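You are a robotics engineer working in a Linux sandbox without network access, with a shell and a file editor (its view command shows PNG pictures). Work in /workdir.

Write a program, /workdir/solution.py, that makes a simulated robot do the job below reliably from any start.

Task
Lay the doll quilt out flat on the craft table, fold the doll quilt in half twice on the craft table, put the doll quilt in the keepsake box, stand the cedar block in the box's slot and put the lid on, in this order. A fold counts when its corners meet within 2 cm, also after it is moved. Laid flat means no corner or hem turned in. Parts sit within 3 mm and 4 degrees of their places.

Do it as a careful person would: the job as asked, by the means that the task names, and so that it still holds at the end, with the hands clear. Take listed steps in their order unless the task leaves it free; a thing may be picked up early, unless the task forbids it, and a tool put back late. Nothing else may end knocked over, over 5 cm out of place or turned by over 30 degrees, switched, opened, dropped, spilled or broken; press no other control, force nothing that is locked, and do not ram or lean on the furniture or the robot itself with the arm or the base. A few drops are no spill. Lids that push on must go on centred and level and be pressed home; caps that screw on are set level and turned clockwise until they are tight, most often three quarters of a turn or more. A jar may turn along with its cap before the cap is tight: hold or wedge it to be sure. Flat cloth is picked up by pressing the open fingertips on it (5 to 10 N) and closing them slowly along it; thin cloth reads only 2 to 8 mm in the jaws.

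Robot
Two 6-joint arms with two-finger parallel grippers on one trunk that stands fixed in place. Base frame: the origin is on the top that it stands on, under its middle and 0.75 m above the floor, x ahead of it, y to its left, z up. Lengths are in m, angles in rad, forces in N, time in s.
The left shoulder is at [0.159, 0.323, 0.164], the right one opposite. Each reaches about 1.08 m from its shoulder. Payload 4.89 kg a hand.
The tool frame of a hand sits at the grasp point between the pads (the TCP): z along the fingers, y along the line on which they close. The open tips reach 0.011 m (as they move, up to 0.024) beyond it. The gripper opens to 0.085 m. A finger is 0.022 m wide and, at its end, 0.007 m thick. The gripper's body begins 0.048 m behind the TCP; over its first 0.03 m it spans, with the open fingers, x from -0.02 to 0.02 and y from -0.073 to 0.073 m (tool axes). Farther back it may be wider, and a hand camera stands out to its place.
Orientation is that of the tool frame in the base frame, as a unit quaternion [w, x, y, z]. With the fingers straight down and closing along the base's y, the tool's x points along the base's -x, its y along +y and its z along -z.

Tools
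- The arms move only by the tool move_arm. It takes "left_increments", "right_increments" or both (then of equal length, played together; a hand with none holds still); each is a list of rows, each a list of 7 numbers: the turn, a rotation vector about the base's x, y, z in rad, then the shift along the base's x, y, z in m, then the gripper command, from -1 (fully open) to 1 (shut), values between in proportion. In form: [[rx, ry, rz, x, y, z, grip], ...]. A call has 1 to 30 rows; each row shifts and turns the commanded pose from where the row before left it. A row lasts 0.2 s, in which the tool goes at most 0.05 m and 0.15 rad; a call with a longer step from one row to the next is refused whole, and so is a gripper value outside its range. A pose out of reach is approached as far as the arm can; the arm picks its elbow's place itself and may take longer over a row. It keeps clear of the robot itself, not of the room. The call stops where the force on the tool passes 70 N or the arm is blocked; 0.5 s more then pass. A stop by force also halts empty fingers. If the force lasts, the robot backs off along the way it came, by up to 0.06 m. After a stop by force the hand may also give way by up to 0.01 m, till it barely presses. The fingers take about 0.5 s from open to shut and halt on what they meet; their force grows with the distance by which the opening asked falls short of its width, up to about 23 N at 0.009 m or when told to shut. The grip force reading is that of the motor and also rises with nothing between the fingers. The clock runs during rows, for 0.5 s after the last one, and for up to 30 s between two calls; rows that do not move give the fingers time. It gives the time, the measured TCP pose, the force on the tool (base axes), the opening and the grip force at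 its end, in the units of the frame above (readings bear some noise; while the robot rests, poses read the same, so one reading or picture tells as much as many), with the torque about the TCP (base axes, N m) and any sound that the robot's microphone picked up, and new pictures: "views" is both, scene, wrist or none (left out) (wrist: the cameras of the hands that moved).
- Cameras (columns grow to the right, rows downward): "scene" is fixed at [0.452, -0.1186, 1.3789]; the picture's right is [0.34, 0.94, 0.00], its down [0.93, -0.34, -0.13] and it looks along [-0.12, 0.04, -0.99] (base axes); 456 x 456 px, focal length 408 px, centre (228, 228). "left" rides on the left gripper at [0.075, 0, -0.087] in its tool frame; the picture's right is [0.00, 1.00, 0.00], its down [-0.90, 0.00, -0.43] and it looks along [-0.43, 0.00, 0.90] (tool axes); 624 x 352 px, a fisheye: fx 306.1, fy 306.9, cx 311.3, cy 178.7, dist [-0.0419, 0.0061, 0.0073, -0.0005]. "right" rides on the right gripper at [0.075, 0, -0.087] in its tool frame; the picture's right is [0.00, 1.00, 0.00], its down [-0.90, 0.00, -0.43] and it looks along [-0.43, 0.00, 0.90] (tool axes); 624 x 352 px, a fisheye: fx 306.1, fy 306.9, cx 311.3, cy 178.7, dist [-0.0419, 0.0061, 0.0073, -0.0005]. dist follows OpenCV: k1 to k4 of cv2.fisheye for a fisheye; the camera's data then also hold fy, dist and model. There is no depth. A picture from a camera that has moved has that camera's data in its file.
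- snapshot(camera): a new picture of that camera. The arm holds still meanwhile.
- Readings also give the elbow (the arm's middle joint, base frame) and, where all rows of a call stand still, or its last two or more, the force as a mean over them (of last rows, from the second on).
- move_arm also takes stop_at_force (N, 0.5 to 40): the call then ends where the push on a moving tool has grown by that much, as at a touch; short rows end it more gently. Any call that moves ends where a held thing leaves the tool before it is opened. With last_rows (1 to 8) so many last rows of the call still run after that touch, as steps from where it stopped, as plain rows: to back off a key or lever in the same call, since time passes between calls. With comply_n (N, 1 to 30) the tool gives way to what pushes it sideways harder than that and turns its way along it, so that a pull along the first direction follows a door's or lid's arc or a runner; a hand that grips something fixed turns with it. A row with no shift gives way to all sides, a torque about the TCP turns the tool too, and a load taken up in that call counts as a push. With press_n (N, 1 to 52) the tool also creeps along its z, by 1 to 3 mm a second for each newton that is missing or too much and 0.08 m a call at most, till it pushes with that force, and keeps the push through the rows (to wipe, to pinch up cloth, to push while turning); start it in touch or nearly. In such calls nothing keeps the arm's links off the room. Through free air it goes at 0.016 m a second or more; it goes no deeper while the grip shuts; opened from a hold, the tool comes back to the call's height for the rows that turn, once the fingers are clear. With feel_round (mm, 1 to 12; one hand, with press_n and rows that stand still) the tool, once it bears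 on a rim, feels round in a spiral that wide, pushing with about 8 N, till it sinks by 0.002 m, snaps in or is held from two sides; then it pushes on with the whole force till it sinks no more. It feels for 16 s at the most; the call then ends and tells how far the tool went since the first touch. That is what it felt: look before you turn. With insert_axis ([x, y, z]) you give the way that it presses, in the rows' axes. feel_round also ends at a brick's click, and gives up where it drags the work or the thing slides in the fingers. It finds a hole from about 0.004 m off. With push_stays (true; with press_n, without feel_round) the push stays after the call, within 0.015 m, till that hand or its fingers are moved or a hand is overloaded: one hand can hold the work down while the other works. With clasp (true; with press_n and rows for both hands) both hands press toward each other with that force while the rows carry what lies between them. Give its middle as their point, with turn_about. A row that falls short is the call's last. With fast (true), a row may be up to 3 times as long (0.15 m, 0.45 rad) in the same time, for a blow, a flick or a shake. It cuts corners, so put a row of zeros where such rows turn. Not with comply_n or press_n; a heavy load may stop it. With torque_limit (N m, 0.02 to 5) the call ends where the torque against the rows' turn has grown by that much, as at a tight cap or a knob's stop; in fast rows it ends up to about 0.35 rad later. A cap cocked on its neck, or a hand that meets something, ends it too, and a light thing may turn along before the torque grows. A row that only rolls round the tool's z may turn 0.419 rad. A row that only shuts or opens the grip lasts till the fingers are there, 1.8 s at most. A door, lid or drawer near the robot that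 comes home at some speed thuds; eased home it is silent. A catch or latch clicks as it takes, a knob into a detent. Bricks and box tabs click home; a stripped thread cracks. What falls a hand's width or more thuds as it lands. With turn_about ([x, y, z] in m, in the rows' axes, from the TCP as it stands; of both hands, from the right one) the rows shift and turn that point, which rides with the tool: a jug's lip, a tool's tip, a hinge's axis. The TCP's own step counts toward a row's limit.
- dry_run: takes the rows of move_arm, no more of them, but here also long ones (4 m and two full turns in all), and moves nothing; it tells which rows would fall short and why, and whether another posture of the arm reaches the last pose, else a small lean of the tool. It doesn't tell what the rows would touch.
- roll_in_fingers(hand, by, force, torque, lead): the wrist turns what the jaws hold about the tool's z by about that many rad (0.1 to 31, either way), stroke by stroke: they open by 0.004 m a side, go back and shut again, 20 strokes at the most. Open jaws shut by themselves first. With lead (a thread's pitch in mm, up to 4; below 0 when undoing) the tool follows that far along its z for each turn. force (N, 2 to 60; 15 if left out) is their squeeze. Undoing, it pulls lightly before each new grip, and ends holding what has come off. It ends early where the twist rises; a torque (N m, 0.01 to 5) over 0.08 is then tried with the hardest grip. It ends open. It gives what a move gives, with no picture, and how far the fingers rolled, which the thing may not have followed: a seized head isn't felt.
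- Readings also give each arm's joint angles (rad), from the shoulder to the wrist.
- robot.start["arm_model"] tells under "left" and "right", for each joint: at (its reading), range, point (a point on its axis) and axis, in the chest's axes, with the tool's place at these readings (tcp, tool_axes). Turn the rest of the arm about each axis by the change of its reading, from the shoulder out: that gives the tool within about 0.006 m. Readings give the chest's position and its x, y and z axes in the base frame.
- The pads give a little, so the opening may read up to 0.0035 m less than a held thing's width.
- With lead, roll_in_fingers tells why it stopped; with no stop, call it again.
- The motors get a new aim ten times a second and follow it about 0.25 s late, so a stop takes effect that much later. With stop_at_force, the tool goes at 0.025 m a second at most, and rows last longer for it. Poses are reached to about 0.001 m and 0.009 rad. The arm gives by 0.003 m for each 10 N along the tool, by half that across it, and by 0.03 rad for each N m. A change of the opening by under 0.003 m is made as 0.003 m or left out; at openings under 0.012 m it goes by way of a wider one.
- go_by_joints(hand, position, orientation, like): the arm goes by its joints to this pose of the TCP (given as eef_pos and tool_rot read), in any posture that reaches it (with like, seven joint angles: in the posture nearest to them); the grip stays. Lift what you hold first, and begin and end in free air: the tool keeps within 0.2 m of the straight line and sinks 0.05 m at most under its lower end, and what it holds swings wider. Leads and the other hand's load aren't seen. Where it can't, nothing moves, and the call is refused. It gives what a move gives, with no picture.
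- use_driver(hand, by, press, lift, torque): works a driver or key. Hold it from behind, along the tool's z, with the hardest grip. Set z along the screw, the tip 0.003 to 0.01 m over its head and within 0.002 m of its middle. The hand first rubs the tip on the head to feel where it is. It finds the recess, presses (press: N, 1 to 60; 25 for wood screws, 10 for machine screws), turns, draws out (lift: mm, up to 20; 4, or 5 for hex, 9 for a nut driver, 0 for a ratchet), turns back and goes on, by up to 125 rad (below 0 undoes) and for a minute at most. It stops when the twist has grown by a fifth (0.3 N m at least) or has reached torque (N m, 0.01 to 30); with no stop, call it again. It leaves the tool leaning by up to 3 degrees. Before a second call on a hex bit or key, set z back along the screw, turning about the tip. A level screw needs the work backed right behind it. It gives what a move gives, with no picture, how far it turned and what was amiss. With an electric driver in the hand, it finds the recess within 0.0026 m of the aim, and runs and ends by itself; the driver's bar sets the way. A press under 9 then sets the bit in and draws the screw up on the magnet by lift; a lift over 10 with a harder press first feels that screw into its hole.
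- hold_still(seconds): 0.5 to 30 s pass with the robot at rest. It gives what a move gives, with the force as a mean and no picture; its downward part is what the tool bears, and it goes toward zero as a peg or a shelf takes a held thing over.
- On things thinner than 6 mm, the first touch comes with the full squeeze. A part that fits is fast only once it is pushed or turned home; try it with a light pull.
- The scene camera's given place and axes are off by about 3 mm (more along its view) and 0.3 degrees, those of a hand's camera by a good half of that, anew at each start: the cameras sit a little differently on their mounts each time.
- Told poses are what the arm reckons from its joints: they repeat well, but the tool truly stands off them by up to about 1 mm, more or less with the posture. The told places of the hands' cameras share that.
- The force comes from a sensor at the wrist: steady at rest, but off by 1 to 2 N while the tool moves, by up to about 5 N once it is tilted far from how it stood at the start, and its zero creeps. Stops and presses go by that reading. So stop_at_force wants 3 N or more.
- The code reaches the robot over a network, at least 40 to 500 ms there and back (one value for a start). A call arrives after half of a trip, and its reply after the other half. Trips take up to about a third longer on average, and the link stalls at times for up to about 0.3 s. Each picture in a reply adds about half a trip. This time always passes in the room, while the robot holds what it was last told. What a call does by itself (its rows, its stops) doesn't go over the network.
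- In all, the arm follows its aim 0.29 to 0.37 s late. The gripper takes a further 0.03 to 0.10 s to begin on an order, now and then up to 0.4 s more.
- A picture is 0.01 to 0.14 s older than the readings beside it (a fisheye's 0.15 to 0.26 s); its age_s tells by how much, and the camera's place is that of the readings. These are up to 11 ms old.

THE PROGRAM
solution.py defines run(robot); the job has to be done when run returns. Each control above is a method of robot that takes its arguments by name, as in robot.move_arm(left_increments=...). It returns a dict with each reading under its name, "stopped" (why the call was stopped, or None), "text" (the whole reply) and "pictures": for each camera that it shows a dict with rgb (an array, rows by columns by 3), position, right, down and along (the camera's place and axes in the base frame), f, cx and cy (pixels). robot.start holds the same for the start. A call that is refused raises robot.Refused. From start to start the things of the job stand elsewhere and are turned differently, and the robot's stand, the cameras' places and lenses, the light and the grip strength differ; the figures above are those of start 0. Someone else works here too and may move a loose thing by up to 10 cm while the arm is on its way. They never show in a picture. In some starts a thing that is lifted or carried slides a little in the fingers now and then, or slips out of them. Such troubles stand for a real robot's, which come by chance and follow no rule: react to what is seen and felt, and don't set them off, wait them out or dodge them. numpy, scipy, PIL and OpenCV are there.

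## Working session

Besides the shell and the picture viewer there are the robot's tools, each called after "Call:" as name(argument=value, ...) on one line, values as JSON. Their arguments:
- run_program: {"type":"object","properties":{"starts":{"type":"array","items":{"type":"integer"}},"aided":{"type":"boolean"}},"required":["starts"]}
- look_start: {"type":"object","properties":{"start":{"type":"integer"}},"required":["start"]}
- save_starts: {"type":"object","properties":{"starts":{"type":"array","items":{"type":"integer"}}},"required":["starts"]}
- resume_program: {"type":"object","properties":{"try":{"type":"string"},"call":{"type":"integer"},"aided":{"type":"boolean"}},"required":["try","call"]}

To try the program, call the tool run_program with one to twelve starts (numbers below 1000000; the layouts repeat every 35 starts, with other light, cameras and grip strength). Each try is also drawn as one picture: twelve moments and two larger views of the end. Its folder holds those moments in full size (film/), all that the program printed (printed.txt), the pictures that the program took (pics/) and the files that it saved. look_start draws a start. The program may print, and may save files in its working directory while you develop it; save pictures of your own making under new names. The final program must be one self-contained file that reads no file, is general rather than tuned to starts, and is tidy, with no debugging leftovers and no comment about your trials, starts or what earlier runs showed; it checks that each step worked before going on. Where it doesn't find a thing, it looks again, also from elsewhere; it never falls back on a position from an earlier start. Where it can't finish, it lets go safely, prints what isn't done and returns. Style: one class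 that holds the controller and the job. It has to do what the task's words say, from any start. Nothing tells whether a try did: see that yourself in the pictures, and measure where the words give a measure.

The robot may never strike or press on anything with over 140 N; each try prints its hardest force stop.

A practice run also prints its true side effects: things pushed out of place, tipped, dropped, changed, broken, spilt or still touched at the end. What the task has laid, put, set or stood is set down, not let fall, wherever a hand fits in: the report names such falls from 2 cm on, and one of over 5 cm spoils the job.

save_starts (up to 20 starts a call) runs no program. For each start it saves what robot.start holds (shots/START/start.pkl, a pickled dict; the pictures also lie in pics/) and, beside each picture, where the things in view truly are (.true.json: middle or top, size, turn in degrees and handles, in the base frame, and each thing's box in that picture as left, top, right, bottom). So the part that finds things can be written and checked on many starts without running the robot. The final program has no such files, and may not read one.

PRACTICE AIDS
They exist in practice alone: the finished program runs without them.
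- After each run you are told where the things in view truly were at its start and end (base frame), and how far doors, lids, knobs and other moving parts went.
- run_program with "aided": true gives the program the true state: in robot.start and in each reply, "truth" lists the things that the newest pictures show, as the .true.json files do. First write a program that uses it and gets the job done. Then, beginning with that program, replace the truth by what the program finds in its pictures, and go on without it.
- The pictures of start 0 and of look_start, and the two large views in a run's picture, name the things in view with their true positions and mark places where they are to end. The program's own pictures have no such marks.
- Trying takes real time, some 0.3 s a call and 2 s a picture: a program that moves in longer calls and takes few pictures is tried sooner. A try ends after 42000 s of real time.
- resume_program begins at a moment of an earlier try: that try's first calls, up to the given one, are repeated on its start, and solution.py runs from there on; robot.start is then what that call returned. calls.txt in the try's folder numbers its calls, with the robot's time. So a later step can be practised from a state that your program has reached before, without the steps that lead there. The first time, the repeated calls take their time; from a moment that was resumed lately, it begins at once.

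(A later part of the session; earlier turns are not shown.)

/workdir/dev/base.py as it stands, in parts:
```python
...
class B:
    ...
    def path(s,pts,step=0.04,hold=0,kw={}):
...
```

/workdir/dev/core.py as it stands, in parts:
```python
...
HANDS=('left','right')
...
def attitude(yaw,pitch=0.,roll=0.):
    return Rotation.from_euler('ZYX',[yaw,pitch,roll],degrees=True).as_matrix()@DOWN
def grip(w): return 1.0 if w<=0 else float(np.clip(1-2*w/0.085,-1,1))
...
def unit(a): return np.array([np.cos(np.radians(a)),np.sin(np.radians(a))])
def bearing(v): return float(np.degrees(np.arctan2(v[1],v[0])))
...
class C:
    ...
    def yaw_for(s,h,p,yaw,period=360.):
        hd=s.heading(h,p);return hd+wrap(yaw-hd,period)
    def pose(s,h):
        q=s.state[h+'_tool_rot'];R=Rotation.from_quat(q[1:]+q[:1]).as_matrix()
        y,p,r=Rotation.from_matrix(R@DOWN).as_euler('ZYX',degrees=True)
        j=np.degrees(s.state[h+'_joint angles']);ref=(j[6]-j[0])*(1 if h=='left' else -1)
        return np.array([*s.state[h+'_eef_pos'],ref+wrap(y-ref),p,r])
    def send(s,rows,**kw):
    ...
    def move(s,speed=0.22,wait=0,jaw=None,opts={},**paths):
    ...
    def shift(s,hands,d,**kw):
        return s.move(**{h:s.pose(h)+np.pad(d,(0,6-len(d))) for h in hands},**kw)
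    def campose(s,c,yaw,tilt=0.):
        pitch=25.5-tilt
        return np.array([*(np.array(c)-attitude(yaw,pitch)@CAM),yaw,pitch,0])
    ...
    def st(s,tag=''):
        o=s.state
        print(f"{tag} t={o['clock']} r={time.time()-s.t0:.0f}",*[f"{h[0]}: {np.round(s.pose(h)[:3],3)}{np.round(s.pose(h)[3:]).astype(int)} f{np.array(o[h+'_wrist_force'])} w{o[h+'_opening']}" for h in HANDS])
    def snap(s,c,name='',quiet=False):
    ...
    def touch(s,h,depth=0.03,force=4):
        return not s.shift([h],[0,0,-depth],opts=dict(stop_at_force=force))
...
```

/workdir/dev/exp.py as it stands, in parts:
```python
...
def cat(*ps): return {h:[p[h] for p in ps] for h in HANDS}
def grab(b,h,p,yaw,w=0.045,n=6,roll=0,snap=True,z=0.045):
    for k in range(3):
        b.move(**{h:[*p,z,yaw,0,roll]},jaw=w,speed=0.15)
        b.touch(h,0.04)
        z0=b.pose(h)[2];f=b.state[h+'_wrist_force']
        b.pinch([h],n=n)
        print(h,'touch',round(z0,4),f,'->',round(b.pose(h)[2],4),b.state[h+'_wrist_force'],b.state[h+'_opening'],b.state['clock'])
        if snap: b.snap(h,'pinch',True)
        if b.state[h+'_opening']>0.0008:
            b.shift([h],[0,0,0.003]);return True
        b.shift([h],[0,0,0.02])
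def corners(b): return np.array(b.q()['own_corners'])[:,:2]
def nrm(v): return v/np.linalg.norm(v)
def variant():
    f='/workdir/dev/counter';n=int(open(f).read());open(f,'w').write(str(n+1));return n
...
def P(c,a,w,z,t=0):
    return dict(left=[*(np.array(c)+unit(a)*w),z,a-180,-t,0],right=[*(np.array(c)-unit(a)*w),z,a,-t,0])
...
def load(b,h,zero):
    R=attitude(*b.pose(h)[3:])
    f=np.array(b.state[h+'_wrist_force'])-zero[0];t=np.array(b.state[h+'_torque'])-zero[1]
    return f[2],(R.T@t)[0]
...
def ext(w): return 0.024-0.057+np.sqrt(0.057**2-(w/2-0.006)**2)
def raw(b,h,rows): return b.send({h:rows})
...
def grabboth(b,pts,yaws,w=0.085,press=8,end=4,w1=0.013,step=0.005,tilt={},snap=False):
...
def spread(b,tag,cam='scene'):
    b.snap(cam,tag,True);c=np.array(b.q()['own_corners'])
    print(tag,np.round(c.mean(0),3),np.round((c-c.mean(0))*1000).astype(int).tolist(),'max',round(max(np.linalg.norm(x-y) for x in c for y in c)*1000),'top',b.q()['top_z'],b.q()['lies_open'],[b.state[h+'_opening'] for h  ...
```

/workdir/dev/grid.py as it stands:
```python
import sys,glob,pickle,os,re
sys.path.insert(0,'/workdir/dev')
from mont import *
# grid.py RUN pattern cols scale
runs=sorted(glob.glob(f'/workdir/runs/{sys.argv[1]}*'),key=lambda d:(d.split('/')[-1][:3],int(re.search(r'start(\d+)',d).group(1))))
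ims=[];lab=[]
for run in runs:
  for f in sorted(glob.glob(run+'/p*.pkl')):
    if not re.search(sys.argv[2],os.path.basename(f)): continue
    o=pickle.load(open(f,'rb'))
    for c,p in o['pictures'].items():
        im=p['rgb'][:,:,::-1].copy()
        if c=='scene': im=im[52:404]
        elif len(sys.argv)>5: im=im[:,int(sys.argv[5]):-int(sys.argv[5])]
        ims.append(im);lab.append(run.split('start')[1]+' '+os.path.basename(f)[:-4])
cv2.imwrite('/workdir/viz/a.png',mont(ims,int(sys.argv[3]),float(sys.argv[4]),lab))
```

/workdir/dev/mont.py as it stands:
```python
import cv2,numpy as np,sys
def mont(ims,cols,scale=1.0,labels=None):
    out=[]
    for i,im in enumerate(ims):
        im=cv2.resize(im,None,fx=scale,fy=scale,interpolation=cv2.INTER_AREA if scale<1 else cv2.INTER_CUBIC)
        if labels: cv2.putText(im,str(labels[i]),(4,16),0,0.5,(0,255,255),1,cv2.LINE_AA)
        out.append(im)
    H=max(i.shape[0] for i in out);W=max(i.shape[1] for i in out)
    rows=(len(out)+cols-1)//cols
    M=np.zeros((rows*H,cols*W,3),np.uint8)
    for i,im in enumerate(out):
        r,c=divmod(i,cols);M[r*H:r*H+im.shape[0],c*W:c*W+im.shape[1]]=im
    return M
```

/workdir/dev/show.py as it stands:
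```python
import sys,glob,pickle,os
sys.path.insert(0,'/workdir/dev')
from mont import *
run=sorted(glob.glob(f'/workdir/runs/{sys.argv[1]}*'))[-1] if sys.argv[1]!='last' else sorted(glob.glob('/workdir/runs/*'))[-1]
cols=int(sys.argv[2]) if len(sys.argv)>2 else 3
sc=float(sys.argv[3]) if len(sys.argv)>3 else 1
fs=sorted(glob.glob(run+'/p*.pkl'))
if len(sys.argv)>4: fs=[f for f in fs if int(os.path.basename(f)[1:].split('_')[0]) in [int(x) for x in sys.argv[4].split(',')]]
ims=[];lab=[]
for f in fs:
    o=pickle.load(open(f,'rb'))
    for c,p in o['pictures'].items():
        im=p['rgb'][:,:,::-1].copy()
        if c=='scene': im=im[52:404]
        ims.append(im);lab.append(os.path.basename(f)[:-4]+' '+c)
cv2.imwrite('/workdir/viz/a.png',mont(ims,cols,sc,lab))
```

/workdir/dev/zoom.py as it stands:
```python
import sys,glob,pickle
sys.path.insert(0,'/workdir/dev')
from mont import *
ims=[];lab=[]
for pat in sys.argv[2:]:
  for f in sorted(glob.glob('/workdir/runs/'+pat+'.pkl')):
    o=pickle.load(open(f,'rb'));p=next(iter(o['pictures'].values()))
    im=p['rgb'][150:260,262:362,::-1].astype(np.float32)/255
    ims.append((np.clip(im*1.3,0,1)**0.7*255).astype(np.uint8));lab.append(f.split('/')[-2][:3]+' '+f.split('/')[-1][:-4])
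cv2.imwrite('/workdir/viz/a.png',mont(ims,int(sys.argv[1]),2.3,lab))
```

Call:
resume_program(try="027_start31", call=94, aided=true)

```text
start 31: the program ran to its end; ended at 223 s after 25 calls; force stops 0; side effects: none; picture: runs/042_start31/film.png
truly, at the start (base frame, m): doll quilt middle [0.408, 0.044, 0.021], its own corners [[0.422, 0.023, 0.001], [0.496, 0.139, 0.018], [0.42, 0.165, 0.001], [0.329, -0.071, 0.002]], 26% lying open; craft table top [0.29, 0.1, 0.0], turned 90.0 degrees; keepsake box top [0.452, -0.285, 0.006], turned -174.0 degrees; keepsake box middle [0.454, -0.303, 0.032], turned -174.0 degrees; cedar block middle [0.608, 0.41, 0.03], turned 37.0 degrees; keepsake box lid middle [0.354, 0.48, 0.022], turned -83.0 degrees; cedar block board middle [0.624, 0.384, 0.004], turned 94.0 degrees
truly, at the end (base frame, m): doll quilt middle [0.398, 0.065, 0.004], its own corners [[0.48, 0.159, 0.003], [0.473, 0.156, 0.001], [0.492, 0.153, 0.001], [0.499, 0.14, 0.006]], 28% lying open; craft table top [0.29, 0.1, 0.0], turned 90.0 degrees; keepsake box top [0.452, -0.285, 0.006], turned -174.0 degrees; keepsake box middle [0.454, -0.303, 0.032], turned -174.0 degrees; cedar block middle [0.608, 0.41, 0.03], turned 37.0 degrees; keepsake box lid middle [0.354, 0.48, 0.022], turned -83.0 degrees; cedar block board middle [0.624, 0.384, 0.004], turned 94.0 degrees
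z [np.float64(0.0025), np.float64(0.0018)] [(6.3, 11), (7.5, -3)] gath [0.0149, 0.0157] [8.4, 9.8] shut [0.0043, 0.014] up [0.0043, 0.0135]
[ 30. -25. -26.  22.]
hang [0.411 0.154 0.024] [[4, 6, 16], [-9, 3, 1], [-7, 1, -8], [13, -10, -10]] max 32 top 0.207 0.07 [0.0043, 0.0135]
down [0.485 0.152 0.002] [[-6, 7, 0], [-13, 4, -2], [6, 1, -2], [14, -12, 2]] max 32 top 0.037 0.24 [0.0043, 0.0135]
 t=211.9 r=127 l: [0.33  0.133 0.04 ][-90   0   0] f[ 0.7 -2.2  1.4] w0.0043 r: [ 0.329 -0.013  0.039][90  0  0] f[-0.1  2.5 -0.4] w0.0135
fold2 [0.486 0.152 0.003] [[-6, 7, 0], [-13, 4, -2], [6, 1, -2], [13, -12, 3]] max 31 top 0.022 0.28 [0.0853, 0.0853]
```

```bash
cd /workdir; python dev/grid.py '04[12]' 'p0[2-6]' 5 0.85 100
```

```text
(no output)
```

View /workdir/viz/a.png

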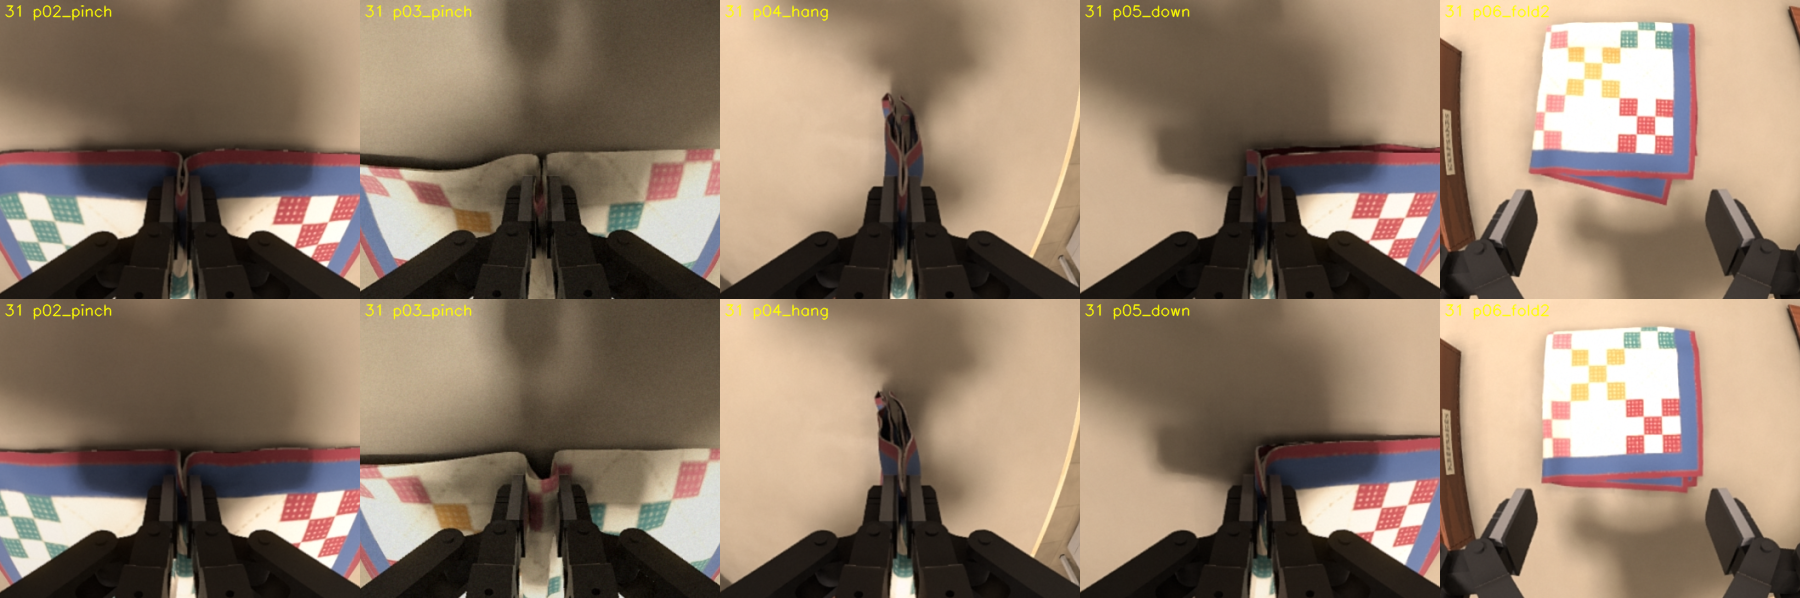

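```bash
cd /workdir; cat runs/029_start31/printed.txt | cut -c1-220; python dev/show.py 029 4 0.7
```

```text
left touch 0.0239 load 0.9 lever -111.0 -> 0.0261 [-1.2, 0.2, 6.5] 0.0032 191.1 -> 0.0032
3 pinch left [[0.6, 0.17, 0.001], [0.277, 0.149, 0.014], [0.277, 0.15, 0.013], [0.612, 0.156, 0.001]] 0.48 0.029 {}
right touch 0.0259 load 2.4 lever 54.1 -> 0.0261 [-2.7, 0.1, 6.6] 0.0 200.2 -> 0.0
5 pinch right [[0.6, 0.17, 0.001], [0.277, 0.149, 0.014], [0.278, 0.149, 0.013], [0.611, 0.156, 0.001]] 0.46 0.029 {}
6 top left [[0.6, 0.17, 0.001], [0.425, 0.15, 0.145], [0.426, 0.151, 0.144], [0.611, 0.156, 0.001]] 0.32 0.161 {}
7 down left [[0.597, 0.174, 0.001], [0.572, 0.151, 0.021], [0.573, 0.152, 0.019], [0.609, 0.158, 0.001]] 0.24 0.061 {}
9 open left [[0.597, 0.173, 0.001], [0.57, 0.156, 0.03], [0.582, 0.151, 0.027], [0.61, 0.157, 0.001]] 0.24 0.061 {}
10 swept left [[0.598, 0.17, 0.001], [0.626, 0.15, 0.015], [0.601, 0.145, 0.013], [0.611, 0.155, 0.001]] 0.25 0.059 {}
11 fold2 left [[0.598, 0.171, 0.001], [0.624, 0.153, 0.016], [0.599, 0.145, 0.016], [0.611, 0.155, 0.001]] 0.25 0.059 {}
 t=221.8 r=141 l: [0.53 0.06 0.21][ 0 26  0] f[ 0.9 -0.7 -1.3] w0.0848 r: [ 0.401 -0.35   0.3  ][90  0  0] f[ 0.1 -0.6 -0.6] w0.0853
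```

View /workdir/viz/a.png

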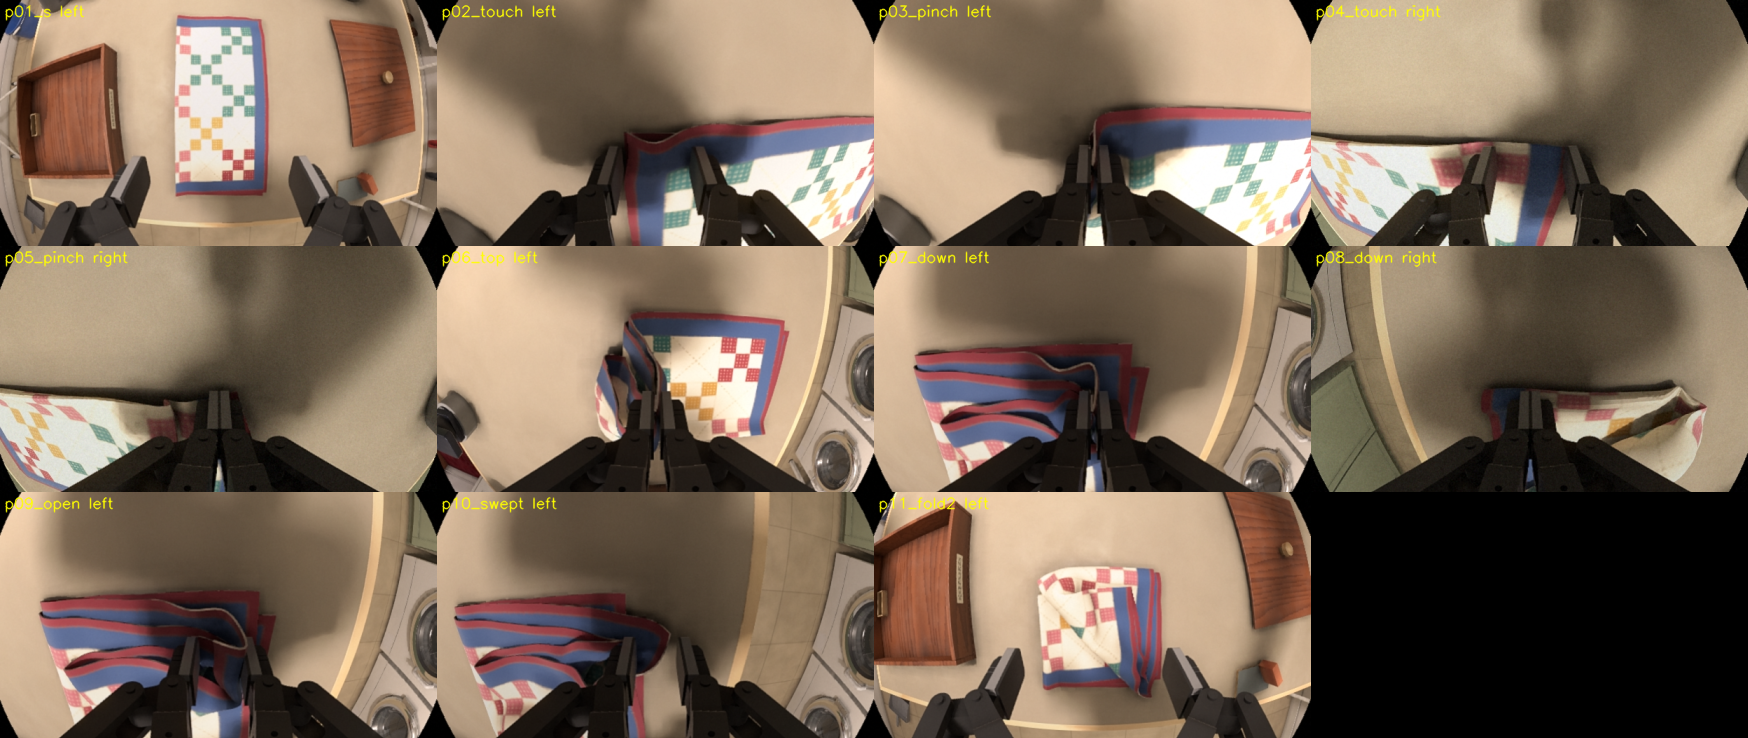

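```bash
cd /workdir
cat > solution.py <<'E'
import sys;sys.path.insert(0,'/workdir/dev')
from exp import *
def run(robot):
    b=C(robot);b.snap('left','s',True)
    c=corners(b);print(c.tolist())
    near=c[np.argsort(c[:,0])[:2]];far=c[np.argsort(c[:,0])[2:]].mean(0);n=near.mean(0)
    u=nrm(far-n);v=np.array([-u[1],u[0]]);a=bearing(v)
    k=variant();W=0.044;lean=[0,30][k]
    e=n+u*((near-n)@u).min()+u*(W/2-0.004)
    pl=e-v*0.02;pr=e-v*0.163
    b.move(left=[*pl,0.1,a-180],right=[*pr,0.1,a],jaw=W)
    grabboth(b,dict(left=pl,right=pr),dict(left=a-180,right=a),W,press=7,snap=True)
    spread(b,'pinched','left')
    m=(pl+pr)/2;w=0.0715;L=(far-e)@u-0.036
    def Q(s,z,t):
        d=P(m+u*s,a,w,z);d['left'][5]=t;d['right'][5]=-t
        for h in d:
            R=attitude(*d[h][3:]);d[h][:3]=np.array([*d[h][:2],z])-R[:,2]*0.024
        return d
    print(attitude(*Q(0,0,30)['left'][3:])[:,2],attitude(*Q(0,0,30)['right'][3:])[:,2])
    sg=1 if attitude(*Q(0,0,30)['left'][3:])[:2,2]@u<0 else -1
    b.move(**cat(Q(0.01,0.03,0),Q(L*.5,0.12,0)),speed=0.12);spread(b,'top','left')
    b.move(**cat(Q(L-0.03,0.04,sg*lean),Q(L,0.014+0.004*k,sg*lean)),speed=0.1)
    spread(b,'down','left');b.st()
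    b.shift(HANDS,[0,0,0],jaw=0.022,wait=2);spread(b,'open','left')
    b.shift(HANDS,[*(u*0.035),0.02],speed=0.08)
    b.shift(HANDS,[0,0,0.1])
    b.move(right=[0.4,-0.35,0.3,90],jaw=0.085)
    b.move(left=b.campose([0.52,0.06,0.3],0),jaw=0.085)
    spread(b,'fold2','left')
E
echo 0 > dev/counter
```

```text
(no output)
```

Call:
resume_program(try="027_start31", call=94, aided=true)

```text
start 31: the program ran to its end; ended at 224 s after 25 calls; force stops 0; side effects: none; picture: runs/043_start31/film.png
truly, at the start (base frame, m): doll quilt middle [0.408, 0.044, 0.021], its own corners [[0.422, 0.023, 0.001], [0.496, 0.139, 0.018], [0.42, 0.165, 0.001], [0.329, -0.071, 0.002]], 26% lying open; craft table top [0.29, 0.1, 0.0], turned 90.0 degrees; keepsake box top [0.452, -0.285, 0.006], turned -174.0 degrees; keepsake box middle [0.454, -0.303, 0.032], turned -174.0 degrees; cedar block middle [0.608, 0.41, 0.03], turned 37.0 degrees; keepsake box lid middle [0.354, 0.48, 0.022], turned -83.0 degrees; cedar block board middle [0.624, 0.384, 0.004], turned 94.0 degrees
truly, at the end (base frame, m): doll quilt middle [0.519, 0.056, 0.007], its own corners [[0.594, 0.163, 0.003], [0.612, 0.157, 0.015], [0.446, 0.02, 0.03], [0.6, 0.159, 0.001]], 26% lying open; craft table top [0.29, 0.1, 0.0], turned 90.0 degrees; keepsake box top [0.452, -0.285, 0.006], turned -174.0 degrees; keepsake box middle [0.454, -0.303, 0.032], turned -174.0 degrees; cedar block middle [0.608, 0.41, 0.03], turned 37.0 degrees; keepsake box lid middle [0.354, 0.48, 0.022], turned -83.0 degrees; cedar block board middle [0.624, 0.384, 0.004], turned 94.0 degrees
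[[0.61, 0.159], [0.242, 0.157], [0.24, 0.155], [0.617, 0.152]]
z [np.float64(0.0017), np.float64(0.0017)] [(5.5, -29), (5.1, 4)] gath [0.0127, 0.0124] [7.3, 7.7] shut [0.0043, 0.0032] up [0.0024, 0.0032]
pinched [0.425 0.152 0.003] [[166, 7, 0], [-167, -1, 4], [-172, -5, -1], [174, 0, -2]] max 346 top 0.024 0.47 [0.0024, 0.0032]
[ 0.5   -0.001 -0.866] [ 0.5   -0.001 -0.866]
top [0.481 0.124 0.035] [[110, 35, -32], [-64, 28, 88], [-164, -90, -23], [118, 28, -34]] max 306 top 0.141 0.33 [0.0024, 0.0032]
down [0.554 0.123 0.014] [[39, 40, -10], [22, 27, 4], [-107, -104, 18], [45, 36, -12]] max 210 top 0.043 0.24 [0.0024, 0.0032]
 t=212.0 r=129 l: [0.578 0.135 0.038][-90   0   0] f[-0.6  0.9  0.2] w0.0024 r: [ 0.578 -0.007  0.04 ][90  0  0] f[-0.6  0.5  3.5] w0.0032
open [0.552 0.123 0.013] [[42, 40, -10], [15, 29, 4], [-106, -104, 17], [48, 36, -12]] max 210 top 0.04 0.24 [0.0216, 0.0219]
fold2 [0.563 0.125 0.012] [[31, 38, -9], [49, 32, 3], [-117, -105, 18], [37, 34, -11]] max 216 top 0.04 0.26 [0.0853, 0.0853]
```

Call:
resume_program(try="027_start31", call=94, aided=true)

```text
start 31: the program ran to its end; ended at 224 s after 25 calls; force stops 0; side effects: none; picture: runs/044_start31/film.png
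truly, at the start (base frame, m): doll quilt middle [0.408, 0.044, 0.021], its own corners [[0.422, 0.023, 0.001], [0.496, 0.139, 0.018], [0.42, 0.165, 0.001], [0.329, -0.071, 0.002]], 26% lying open; craft table top [0.29, 0.1, 0.0], turned 90.0 degrees; keepsake box top [0.452, -0.285, 0.006], turned -174.0 degrees; keepsake box middle [0.454, -0.303, 0.032], turned -174.0 degrees; cedar block middle [0.608, 0.41, 0.03], turned 37.0 degrees; keepsake box lid middle [0.354, 0.48, 0.022], turned -83.0 degrees; cedar block board middle [0.624, 0.384, 0.004], turned 94.0 degrees
truly, at the end (base frame, m): doll quilt middle [0.513, 0.061, 0.007], its own corners [[0.594, 0.159, 0.003], [0.614, 0.156, 0.015], [0.454, 0.093, 0.019], [0.599, 0.154, 0.001]], 26% lying open; craft table top [0.29, 0.1, 0.0], turned 90.0 degrees; keepsake box top [0.452, -0.285, 0.006], turned -174.0 degrees; keepsake box middle [0.454, -0.303, 0.032], turned -174.0 degrees; cedar block middle [0.608, 0.41, 0.03], turned 37.0 degrees; keepsake box lid middle [0.354, 0.48, 0.022], turned -83.0 degrees; cedar block board middle [0.624, 0.384, 0.004], turned 94.0 degrees
[[0.61, 0.159], [0.242, 0.157], [0.24, 0.155], [0.617, 0.152]]
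z [np.float64(0.0017), np.float64(0.0017)] [(5.5, -29), (5.1, 4)] gath [0.0127, 0.0124] [7.3, 7.7] shut [0.0043, 0.0032] up [0.0024, 0.0032]
pinched [0.425 0.152 0.003] [[166, 7, 0], [-167, -1, 4], [-172, -5, -1], [174, 0, -2]] max 346 top 0.024 0.47 [0.0024, 0.0032]
[ 0.5   -0.001 -0.866] [ 0.5   -0.001 -0.866]
top [0.488 0.137 0.034] [[103, 22, -31], [-71, 14, 89], [-142, -52, -25], [111, 15, -33]] max 262 top 0.14 0.32 [0.0024, 0.0032]
down [0.557 0.139 0.012] [[37, 20, -9], [21, 12, 10], [-100, -48, 10], [43, 15, -11]] max 158 top 0.042 0.24 [0.0024, 0.0032]
 t=212.2 r=128 l: [0.589 0.136 0.039][-90   0 -30] f[ 1.1 -1.3 -1.1] w0.0024 r: [ 0.589 -0.008  0.039][90  0 30] f[-1.6  0.3 -3.1] w0.0032
open [0.555 0.139 0.013] [[39, 20, -10], [15, 11, 14], [-100, -47, 8], [45, 15, -12]] max 159 top 0.04 0.24 [0.0216, 0.0219]
fold2 [0.565 0.14  0.01 ] [[29, 18, -6], [49, 15, 6], [-111, -48, 10], [34, 13, -8]] max 172 top 0.039 0.26 [0.0853, 0.0853]
```

```bash
cd /workdir; python dev/grid.py '04[34]' 'p0[23578]' 5 0.85 100
```

```text
(no output)
```

View /workdir/viz/a.png

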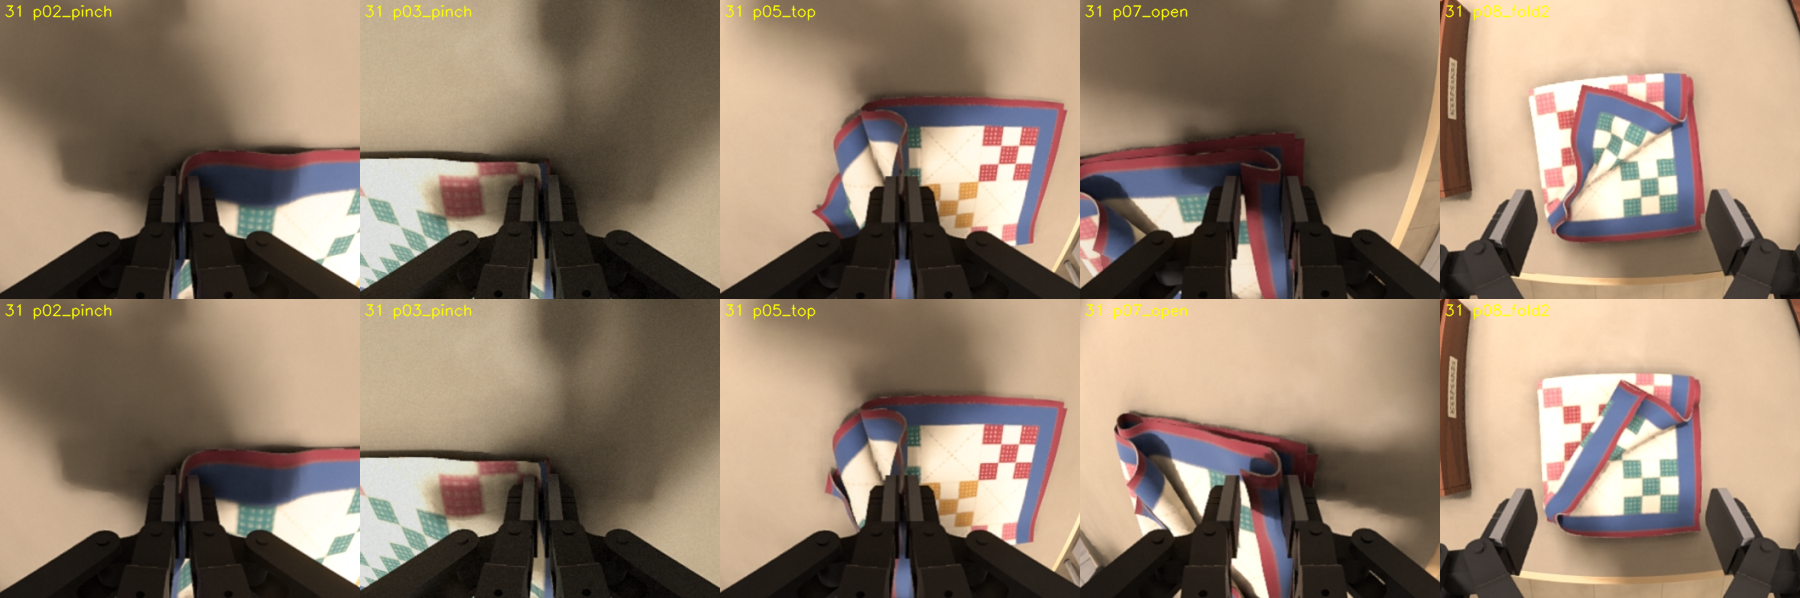

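```bash
cd /workdir; cat >> dev/exp.py <<'E'
def edge3(b,h,p,out,W=0.04,gap=0.003,D=0.002,press=7,follow=1.,w1=0.013,end=4,step=0.004,yaw=None):
    # p on the edge; D = height of inner tip over outer tip
    if yaw is None: yaw=b.yaw_for(h,p,bearing(out)-90,180)
    s=np.sign(unit(yaw+90)@out)
    def at(w,z):
        t=np.arcsin(D/(max(w,w1)+0.007));R=attitude(yaw,0,-s*np.degrees(t))
        inner=np.array([*(p-out*(W-gap)+out*(W-w)/2*(1-follow)),z+D])
        return np.array([*(inner+s*R[:,1]*w/2-R[:,2]*ext(w)),yaw,0,-s*np.degrees(t)])
    b.move(**{h:at(W,0.014)},jaw=W,speed=0.15,wait=2)
    zero=np.array(b.state[h+'_wrist_force']),np.array(b.state[h+'_torque'])
    b.touch(h,0.03);g=grip(W)
    f,t=load(b,h,zero);raw(b,h,[[0,0,0,0,0,-0.0003*(press-f),g]]+[[0]*6+[g]]*2)
    f,t=load(b,h,zero);z=b.pose(h)[2]-at(W,0)[2]
    log=f'z {z*1000:.1f} f {f:.1f} lev {-s*t/f*1000:.0f}'
    ws=list(np.linspace(W,w1,int(round((W-w1)/step))+1));Q=[at(w,0) for w in ws];Q+=[Q[-1]]
    raw(b,h,[[*Rotation.from_matrix(attitude(*q1[3:])@attitude(*q0[3:]).T).as_rotvec(),*((q1-q0)[:3]+[0,0,1e-5]),grip(w)] for q0,q1,w in zip(Q[:-1],Q[1:],ws)])
    f,t=load(b,h,zero);g=grip(w1);log+=f' | f {f:.1f} lev {-s*t/f*1000:.0f} {b.state[h+"_opening"]}'
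    raw(b,h,[[0,0,0,*(-out*w1/2*follow),0.0003*(f-end),g],[0,0,0,0,0,1e-4,1],[0]*6+[1],[0]*6+[1]]);b.jaw[h]=0
    log+=f' shut {b.state[h+"_opening"]}'
    q=b.pose(h);q[2]+=0.004;q[5]=0;b.move(**{h:q},wait=1)
    return log+f' up {b.state[h+"_opening"]}'
E
cat > solution.py <<'E'
import sys;sys.path.insert(0,'/workdir/dev')
from exp import *
def run(robot):
    b=C(robot);b.snap('left','s',True);h='left'
    V=[dict(W=.036),dict(W=.036,follow=0),dict(W=.044),dict(W=.044,D=.003),dict(W=.052),dict(W=.066),dict(W=.030),dict(W=.040,end=8,press=10),dict(W=.036,D=.001),dict(W=.036,D=.003)]
    for k,kw in enumerate(V):
        c=corners(b);o=np.argsort(c[:,0]);i,j=(o[:2],o[2:]) if k%2 else (o[2:],o[:2])
        n=c[i].mean(0);out=nrm(n-c[j].mean(0));v=np.array([-out[1],out[0]]);v*=np.sign(v[1])
        p=n+out*((c[i]-n)@out).max()-v*0.02
        b.move(left=[*p,0.09,bearing(v)-180],jaw=0.04)
        log=edge3(b,h,p,out,yaw=bearing(v)-180,**kw);b.snap(h,'pinch',True)
        q=b.pose(h);b.shift([h],[*(-out*0.01),0.035]);b.snap(h,'up',True)
        z=np.array(b.q()['own_corners'])[i]
        print(kw,'diff',np.round((c[i[0]]-c[i[1]])@out*1000),log,b.state[h+'_opening'],np.round(z[:,2]*1000),np.round(np.linalg.norm(z[0]-z[1])*1000))
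        b.move(left=q+[*(out*0.005),0,0,0,0]);b.shift([h],[*(out*0.012),0.002],jaw=0.06,wait=2);b.shift([h],[0,0,0.07]);b.snap(h,'rel',True)
E
```

```text
(no output)
```

Call:
resume_program(try="027_start31", call=94, aided=true)

```text
start 31: the program ran to its end; ended at 387 s after 141 calls; force stops 0; side effects: none; picture: runs/045_start31/film.png
truly, at the start (base frame, m): doll quilt middle [0.408, 0.044, 0.021], its own corners [[0.422, 0.023, 0.001], [0.496, 0.139, 0.018], [0.42, 0.165, 0.001], [0.329, -0.071, 0.002]], 26% lying open; craft table top [0.29, 0.1, 0.0], turned 90.0 degrees; keepsake box top [0.452, -0.285, 0.006], turned -174.0 degrees; keepsake box middle [0.454, -0.303, 0.032], turned -174.0 degrees; cedar block middle [0.608, 0.41, 0.03], turned 37.0 degrees; keepsake box lid middle [0.354, 0.48, 0.022], turned -83.0 degrees; cedar block board middle [0.624, 0.384, 0.004], turned 94.0 degrees
truly, at the end (base frame, m): doll quilt middle [0.416, 0.081, 0.004], its own corners [[0.591, 0.164, 0.025], [0.247, 0.161, 0.001], [0.261, 0.16, 0.011], [0.591, 0.175, 0.001]], 49% lying open; craft table top [0.29, 0.1, 0.0], turned 90.0 degrees; keepsake box top [0.452, -0.285, 0.006], turned -174.0 degrees; keepsake box middle [0.454, -0.303, 0.032], turned -174.0 degrees; cedar block middle [0.608, 0.41, 0.03], turned 37.0 degrees; keepsake box lid middle [0.354, 0.48, 0.022], turned -83.0 degrees; cedar block board middle [0.624, 0.384, 0.004], turned 94.0 degrees
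{'W': 0.036} diff -7.0 z 0.2 f 3.5 lev -6 | f 3.2 lev 31 0.0149 shut 0.0124 up 0.0124 0.0019 [35.  1.] 46.0
{'W': 0.036, 'follow': 0} diff 2.0 z 0.1 f 4.3 lev 7 | f 6.1 lev 7 0.014 shut 0.0024 up 0.0024 0.0024 [ 7. 41.] 43.0
{'W': 0.044} diff -14.0 z 0.3 f 3.6 lev -39 | f 4.7 lev -32 0.0132 shut 0.0065 up 0.0027 0.0024 [55.  1.] 67.0
{'W': 0.044, 'D': 0.003} diff 9.0 z 0.0 f 6.0 lev 38 | f 7.6 lev 5 0.0127 shut 0.0084 up 0.0081 0.0035 [52. 46.] 11.0
{'W': 0.052} diff -8.0 z 0.1 f 5.5 lev -12 | f 4.1 lev -7 0.0135 shut 0.0049 up 0.0043 0.0035 [73. 40.] 33.0
{'W': 0.066} diff 6.0 z 0.0 f 4.2 lev -14 | f 3.6 lev -22 0.0157 shut 0.0143 up 0.0143 0.0143 [48. 50.] 10.0
{'W': 0.03} diff -1.0 z 0.1 f 4.9 lev -17 | f 5.0 lev -20 0.0127 shut 0.0049 up 0.0043 0.0043 [39. 69.] 30.0
{'W': 0.04, 'end': 8, 'press': 10} diff 6.0 z 0.3 f 5.5 lev -19 | f 9.5 lev -23 0.0132 shut 0.0043 up 0.0041 0.0041 [47. 39.] 11.0
{'W': 0.036, 'D': 0.001} diff -2.0 z 1.4 f 5.2 lev -15 | f 4.4 lev 11 0.014 shut 0.0049 up 0.0049 0.0049 [76. 38.] 39.0
{'W': 0.036, 'D': 0.003} diff -0.0 z 0.4 f 6.6 lev 26 | f 1.9 lev 32 0.0157 shut 0.014 up 0.014 0.014 [33. 52.] 20.0
```

```bash
cd /workdir; python dev/zoom.py 10 '045*/p*_pinch' '045*/p*_up' '045*/p*_rel'; python -c "
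import cv2;a=cv2.imread('/workdir/viz/a.png');cv2.imwrite('/workdir/viz/a.png',cv2.resize(a,None,fx=.8,fy=.8,interpolation=cv2.INTER_AREA))"
```

```text
(no output)
```

View /workdir/viz/a.png

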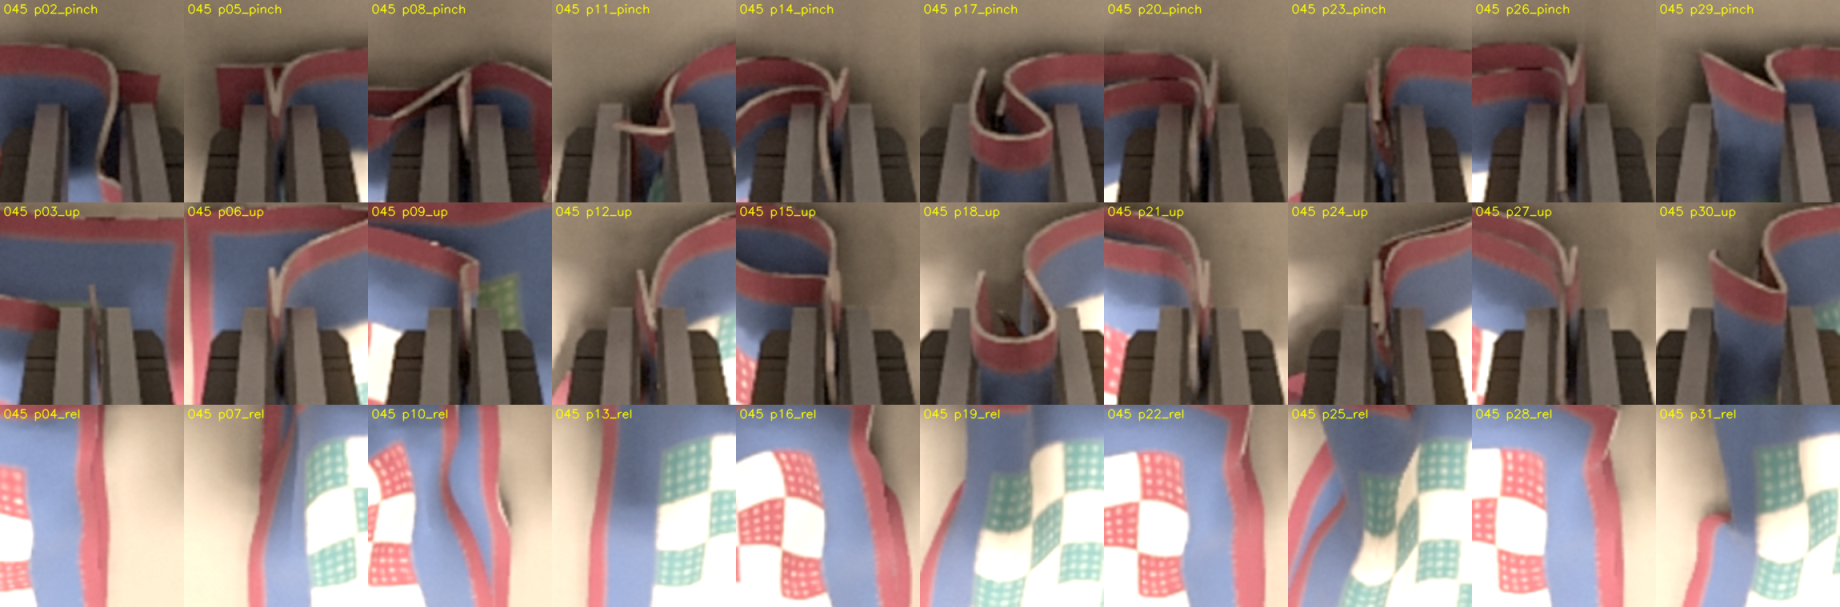

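```bash
cd /workdir
cat >> dev/exp.py <<'E'
def edge4(b,pts,yaws,out,W=0.04,gap=0.003,D=0.003,press=10,w1=0.013,end=7,step=0.004,bias=0.005):
    S={h:np.sign(unit(yaws[h]+90)@out) for h in pts};Ds={h:D for h in pts};Z={h:0.012 for h in pts}
    def at(h,w):
        t=np.degrees(np.arcsin(Ds[h]/(max(w,w1)+0.007)));R=attitude(yaws[h],0,-S[h]*t)
        inner=np.array([*(pts[h]-out*(W-gap)),Z[h]+Ds[h]/2])
        return np.array([*(inner+S[h]*R[:,1]*w/2-R[:,2]*ext(w)),yaws[h],0,-S[h]*t])
    def row(q0,q1,w): return [*Rotation.from_matrix(attitude(*q1[3:])@attitude(*q0[3:]).T).as_rotvec(),*((q1-q0)[:3]+[0,0,1e-5]),grip(w)]
    b.move(**{h:at(h,W) for h in pts},jaw=W,speed=0.15,wait=2)
    zero={h:(np.array(b.state[h+'_wrist_force']),np.array(b.state[h+'_torque'])) for h in pts}
    for h in pts:
        z=b.pose(h)[2];b.touch(h,0.03);Z[h]+=b.pose(h)[2]-z
    log={h:[] for h in pts}
    def felt(h):
        f,t=load(b,h,zero[h]);lev=-S[h]*t/max(f,3);log[h].append(f'{f:.0f}/{lev*1000:.0f}');return f,lev
    for k in range(5):
        L={h:felt(h) for h in pts};rows={}
        if k==4 or k and all(abs(l-bias)<0.008 and abs(f-press)<2.5 for f,l in L.values()): break
        for h,(f,l) in L.items():
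            q0=at(h,W);Z[h]-=0.0003*(press-f)
            if k: Ds[h]-=np.clip(l-bias,-.03,.03)*0.02
            rows[h]=[row(q0,at(h,W),W)]+[[0]*6+[grip(W)]]*2
        b.send(rows)
    for h in pts: log[h].append(f'D {Ds[h]*1000:.1f}')
    ws=list(np.linspace(W,w1,int(round((W-w1)/step))+1))
    b.send({h:[row(at(h,w),at(h,wn),w) for w,wn in zip(ws,ws[1:]+ws[-1:])] for h in pts})
    L={h:felt(h) for h in pts}
    b.send({h:[[0,0,0,*(-out*w1/2),0.0003*(L[h][0]-end),grip(w1)],[0,0,0,0,0,1e-4,1],[0]*6+[1],[0]*6+[1]] for h in pts})
    for h in pts: b.jaw[h]=0;log[h].append(b.state[h+'_opening'])
    b.move(**{h:[*(b.pose(h)[:3]+[0,0,0.004]),yaws[h],0,0] for h in pts},wait=1)
    for h in pts: print('  ',h[0],*log[h],b.state[h+'_opening'])
def tips(m,u,a,w,s,z,t=0):
    d=P(m+u*s,a,w,z);sg=1 if attitude(a-180,0,30)[:2,2]@u<0 else -1
    d['left'][5]=sg*t;d['right'][5]=-sg*t
    for h in d:
        R=attitude(*d[h][3:]);d[h][:3]=np.array([*d[h][:2],z])-R[:,2]*0.024
    return d
E
cat > solution.py <<'E'
import sys;sys.path.insert(0,'/workdir/dev')
from exp import *
def run(robot):
    b=C(robot);b.snap('left','s',True)
    c=corners(b)
    near=c[np.argsort(c[:,0])[:2]];far=c[np.argsort(c[:,0])[2:]].mean(0);n=near.mean(0)
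    u=nrm(far-n);v=np.array([-u[1],u[0]]);a=bearing(v)
    k=variant();W=[0.040,0.046][k];lean=20
    e=n+u*((near-n)@u).min()
    pl=e-v*0.02;pr=e-v*0.163
    b.move(left=[*pl,0.1,a-180],right=[*pr,0.1,a],jaw=W)
    edge4(b,dict(left=pl,right=pr),dict(left=a-180,right=a),-u,W)
    b.snap('right','pinch',True);spread(b,'pinch','left')
    m=(pl+pr)/2+u*(W-0.003);w=0.0715;L=(far-m)@u-(W-0.003)+0.004
    Q=lambda s,z,t=0:tips(m,u,a,w,s,z,t)
    b.move(**cat(Q(0.01,0.03),Q(L*.5,0.11)),speed=0.12);spread(b,'top','left')
    b.move(**cat(Q(L-0.03,0.04,lean),Q(L,0.016,lean)),speed=0.1)
    spread(b,'down','left')
    b.shift(HANDS,[0,0,0],jaw=0.022,wait=2);spread(b,'open','left')
    b.shift(HANDS,[*(u*0.04),0.02],speed=0.08)
    b.shift(HANDS,[0,0,0.1])
    b.move(right=[0.4,-0.35,0.3,90],jaw=0.085)
    b.move(left=b.campose([0.52,0.06,0.3],0),jaw=0.085)
    spread(b,'fold2','left')
E
echo 0 > dev/counter
```

```text
(no output)
```

Call:
resume_program(try="027_start31", call=94, aided=true)

```text
start 31: the program ran to its end; ended at 221 s after 25 calls; force stops 0; side effects: none; picture: runs/046_start31/film.png
truly, at the start (base frame, m): doll quilt middle [0.408, 0.044, 0.021], its own corners [[0.422, 0.023, 0.001], [0.496, 0.139, 0.018], [0.42, 0.165, 0.001], [0.329, -0.071, 0.002]], 26% lying open; craft table top [0.29, 0.1, 0.0], turned 90.0 degrees; keepsake box top [0.452, -0.285, 0.006], turned -174.0 degrees; keepsake box middle [0.454, -0.303, 0.032], turned -174.0 degrees; cedar block middle [0.608, 0.41, 0.03], turned 37.0 degrees; keepsake box lid middle [0.354, 0.48, 0.022], turned -83.0 degrees; cedar block board middle [0.624, 0.384, 0.004], turned 94.0 degrees
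truly, at the end (base frame, m): doll quilt middle [0.526, 0.068, 0.007], its own corners [[0.593, 0.177, 0.001], [0.623, 0.152, 0.015], [0.603, 0.135, 0.007], [0.61, 0.157, 0.001]], 28% lying open; craft table top [0.29, 0.1, 0.0], turned 90.0 degrees; keepsake box top [0.452, -0.285, 0.006], turned -174.0 degrees; keepsake box middle [0.454, -0.303, 0.032], turned -174.0 degrees; cedar block middle [0.608, 0.41, 0.03], turned 37.0 degrees; keepsake box lid middle [0.354, 0.48, 0.022], turned -83.0 degrees; cedar block board middle [0.624, 0.384, 0.004], turned 94.0 degrees
   l 0/-30 8/8 8/9 10/8 10/10 D 2.8 10/3 0.0035 0.0035
   r 2/7 8/27 8/24 10/18 8/16 D 1.9 8/-2 0.01 0.0067
pinch [0.44  0.154 0.008] [[162, 11, -7], [-168, -4, 5], [-167, -6, 9], [173, 0, -7]] max 341 top 0.028 0.45 [0.0035, 0.0067]
top [0.515 0.157 0.06 ] [[79, 15, -60], [-87, -6, 57], [-86, -8, 62], [94, -2, -60]] max 217 top 0.133 0.28 [0.0035, 0.0032]
down [0.592 0.158 0.014] [[2, 18, -13], [-10, -8, 12], [-8, -10, 14], [18, -2, -13]] max 40 top 0.039 0.25 [0.0035, 0.0032]
open [0.593 0.154 0.016] [[0, 23, -14], [-16, -7, 19], [-2, -19, 10], [17, 3, -14]] max 49 top 0.038 0.26 [0.0224, 0.0224]
fold2 [0.607 0.155 0.006] [[-14, 22, -5], [16, -3, 9], [-4, -20, 1], [3, 2, -5]] max 44 top 0.035 0.28 [0.0853, 0.0853]
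```

Call:
resume_program(try="027_start31", call=94, aided=true)

```text
start 31: the program ran to its end; ended at 222 s after 24 calls; force stops 0; side effects: none; picture: runs/047_start31/film.png
truly, at the start (base frame, m): doll quilt middle [0.408, 0.044, 0.021], its own corners [[0.422, 0.023, 0.001], [0.496, 0.139, 0.018], [0.42, 0.165, 0.001], [0.329, -0.071, 0.002]], 26% lying open; craft table top [0.29, 0.1, 0.0], turned 90.0 degrees; keepsake box top [0.452, -0.285, 0.006], turned -174.0 degrees; keepsake box middle [0.454, -0.303, 0.032], turned -174.0 degrees; cedar block middle [0.608, 0.41, 0.03], turned 37.0 degrees; keepsake box lid middle [0.354, 0.48, 0.022], turned -83.0 degrees; cedar block board middle [0.624, 0.384, 0.004], turned 94.0 degrees
truly, at the end (base frame, m): doll quilt middle [0.521, 0.068, 0.006], its own corners [[0.6, 0.173, 0.001], [0.61, 0.143, 0.022], [0.596, 0.127, 0.008], [0.615, 0.156, 0.001]], 27% lying open; craft table top [0.29, 0.1, 0.0], turned 90.0 degrees; keepsake box top [0.452, -0.285, 0.006], turned -174.0 degrees; keepsake box middle [0.454, -0.303, 0.032], turned -174.0 degrees; cedar block middle [0.608, 0.41, 0.03], turned 37.0 degrees; keepsake box lid middle [0.354, 0.48, 0.022], turned -83.0 degrees; cedar block board middle [0.624, 0.384, 0.004], turned 94.0 degrees
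   l -0/-20 8/24 9/17 12/13 D 2.4 11/1 0.0035 0.0035
   r 2/-20 7/12 8/12 9/13 D 2.7 8/10 0.0032 0.0027
pinch [0.444 0.154 0.008] [[156, 16, -8], [-163, -6, 6], [-162, -12, 8], [169, 1, -8]] max 333 top 0.03 0.45 [0.0035, 0.0027]
top [0.518 0.154 0.062] [[82, 16, -60], [-90, -6, 60], [-89, -12, 62], [95, 1, -60]] max 221 top 0.135 0.31 [0.0035, 0.0027]
down [0.593 0.154 0.014] [[8, 18, -13], [-16, -7, 13], [-14, -13, 14], [22, 2, -13]] max 47 top 0.04 0.26 [0.0035, 0.0027]
open [0.593 0.146 0.014] [[7, 26, -14], [-23, -12, 18], [-7, -23, 10], [22, 10, -14]] max 59 top 0.037 0.27 [0.0224, 0.0216]
fold2 [0.605 0.15  0.008] [[-5, 23, -7], [5, -7, 14], [-9, -23, 0], [10, 6, -7]] max 47 top 0.031 0.27 [0.0853, 0.0853]
```

```bash
cd /workdir; ls runs | tail -2; python dev/grid.py '04[67]' 'p0[23467]' 5 0.85 100
```

```text
046_start31
047_start31
```

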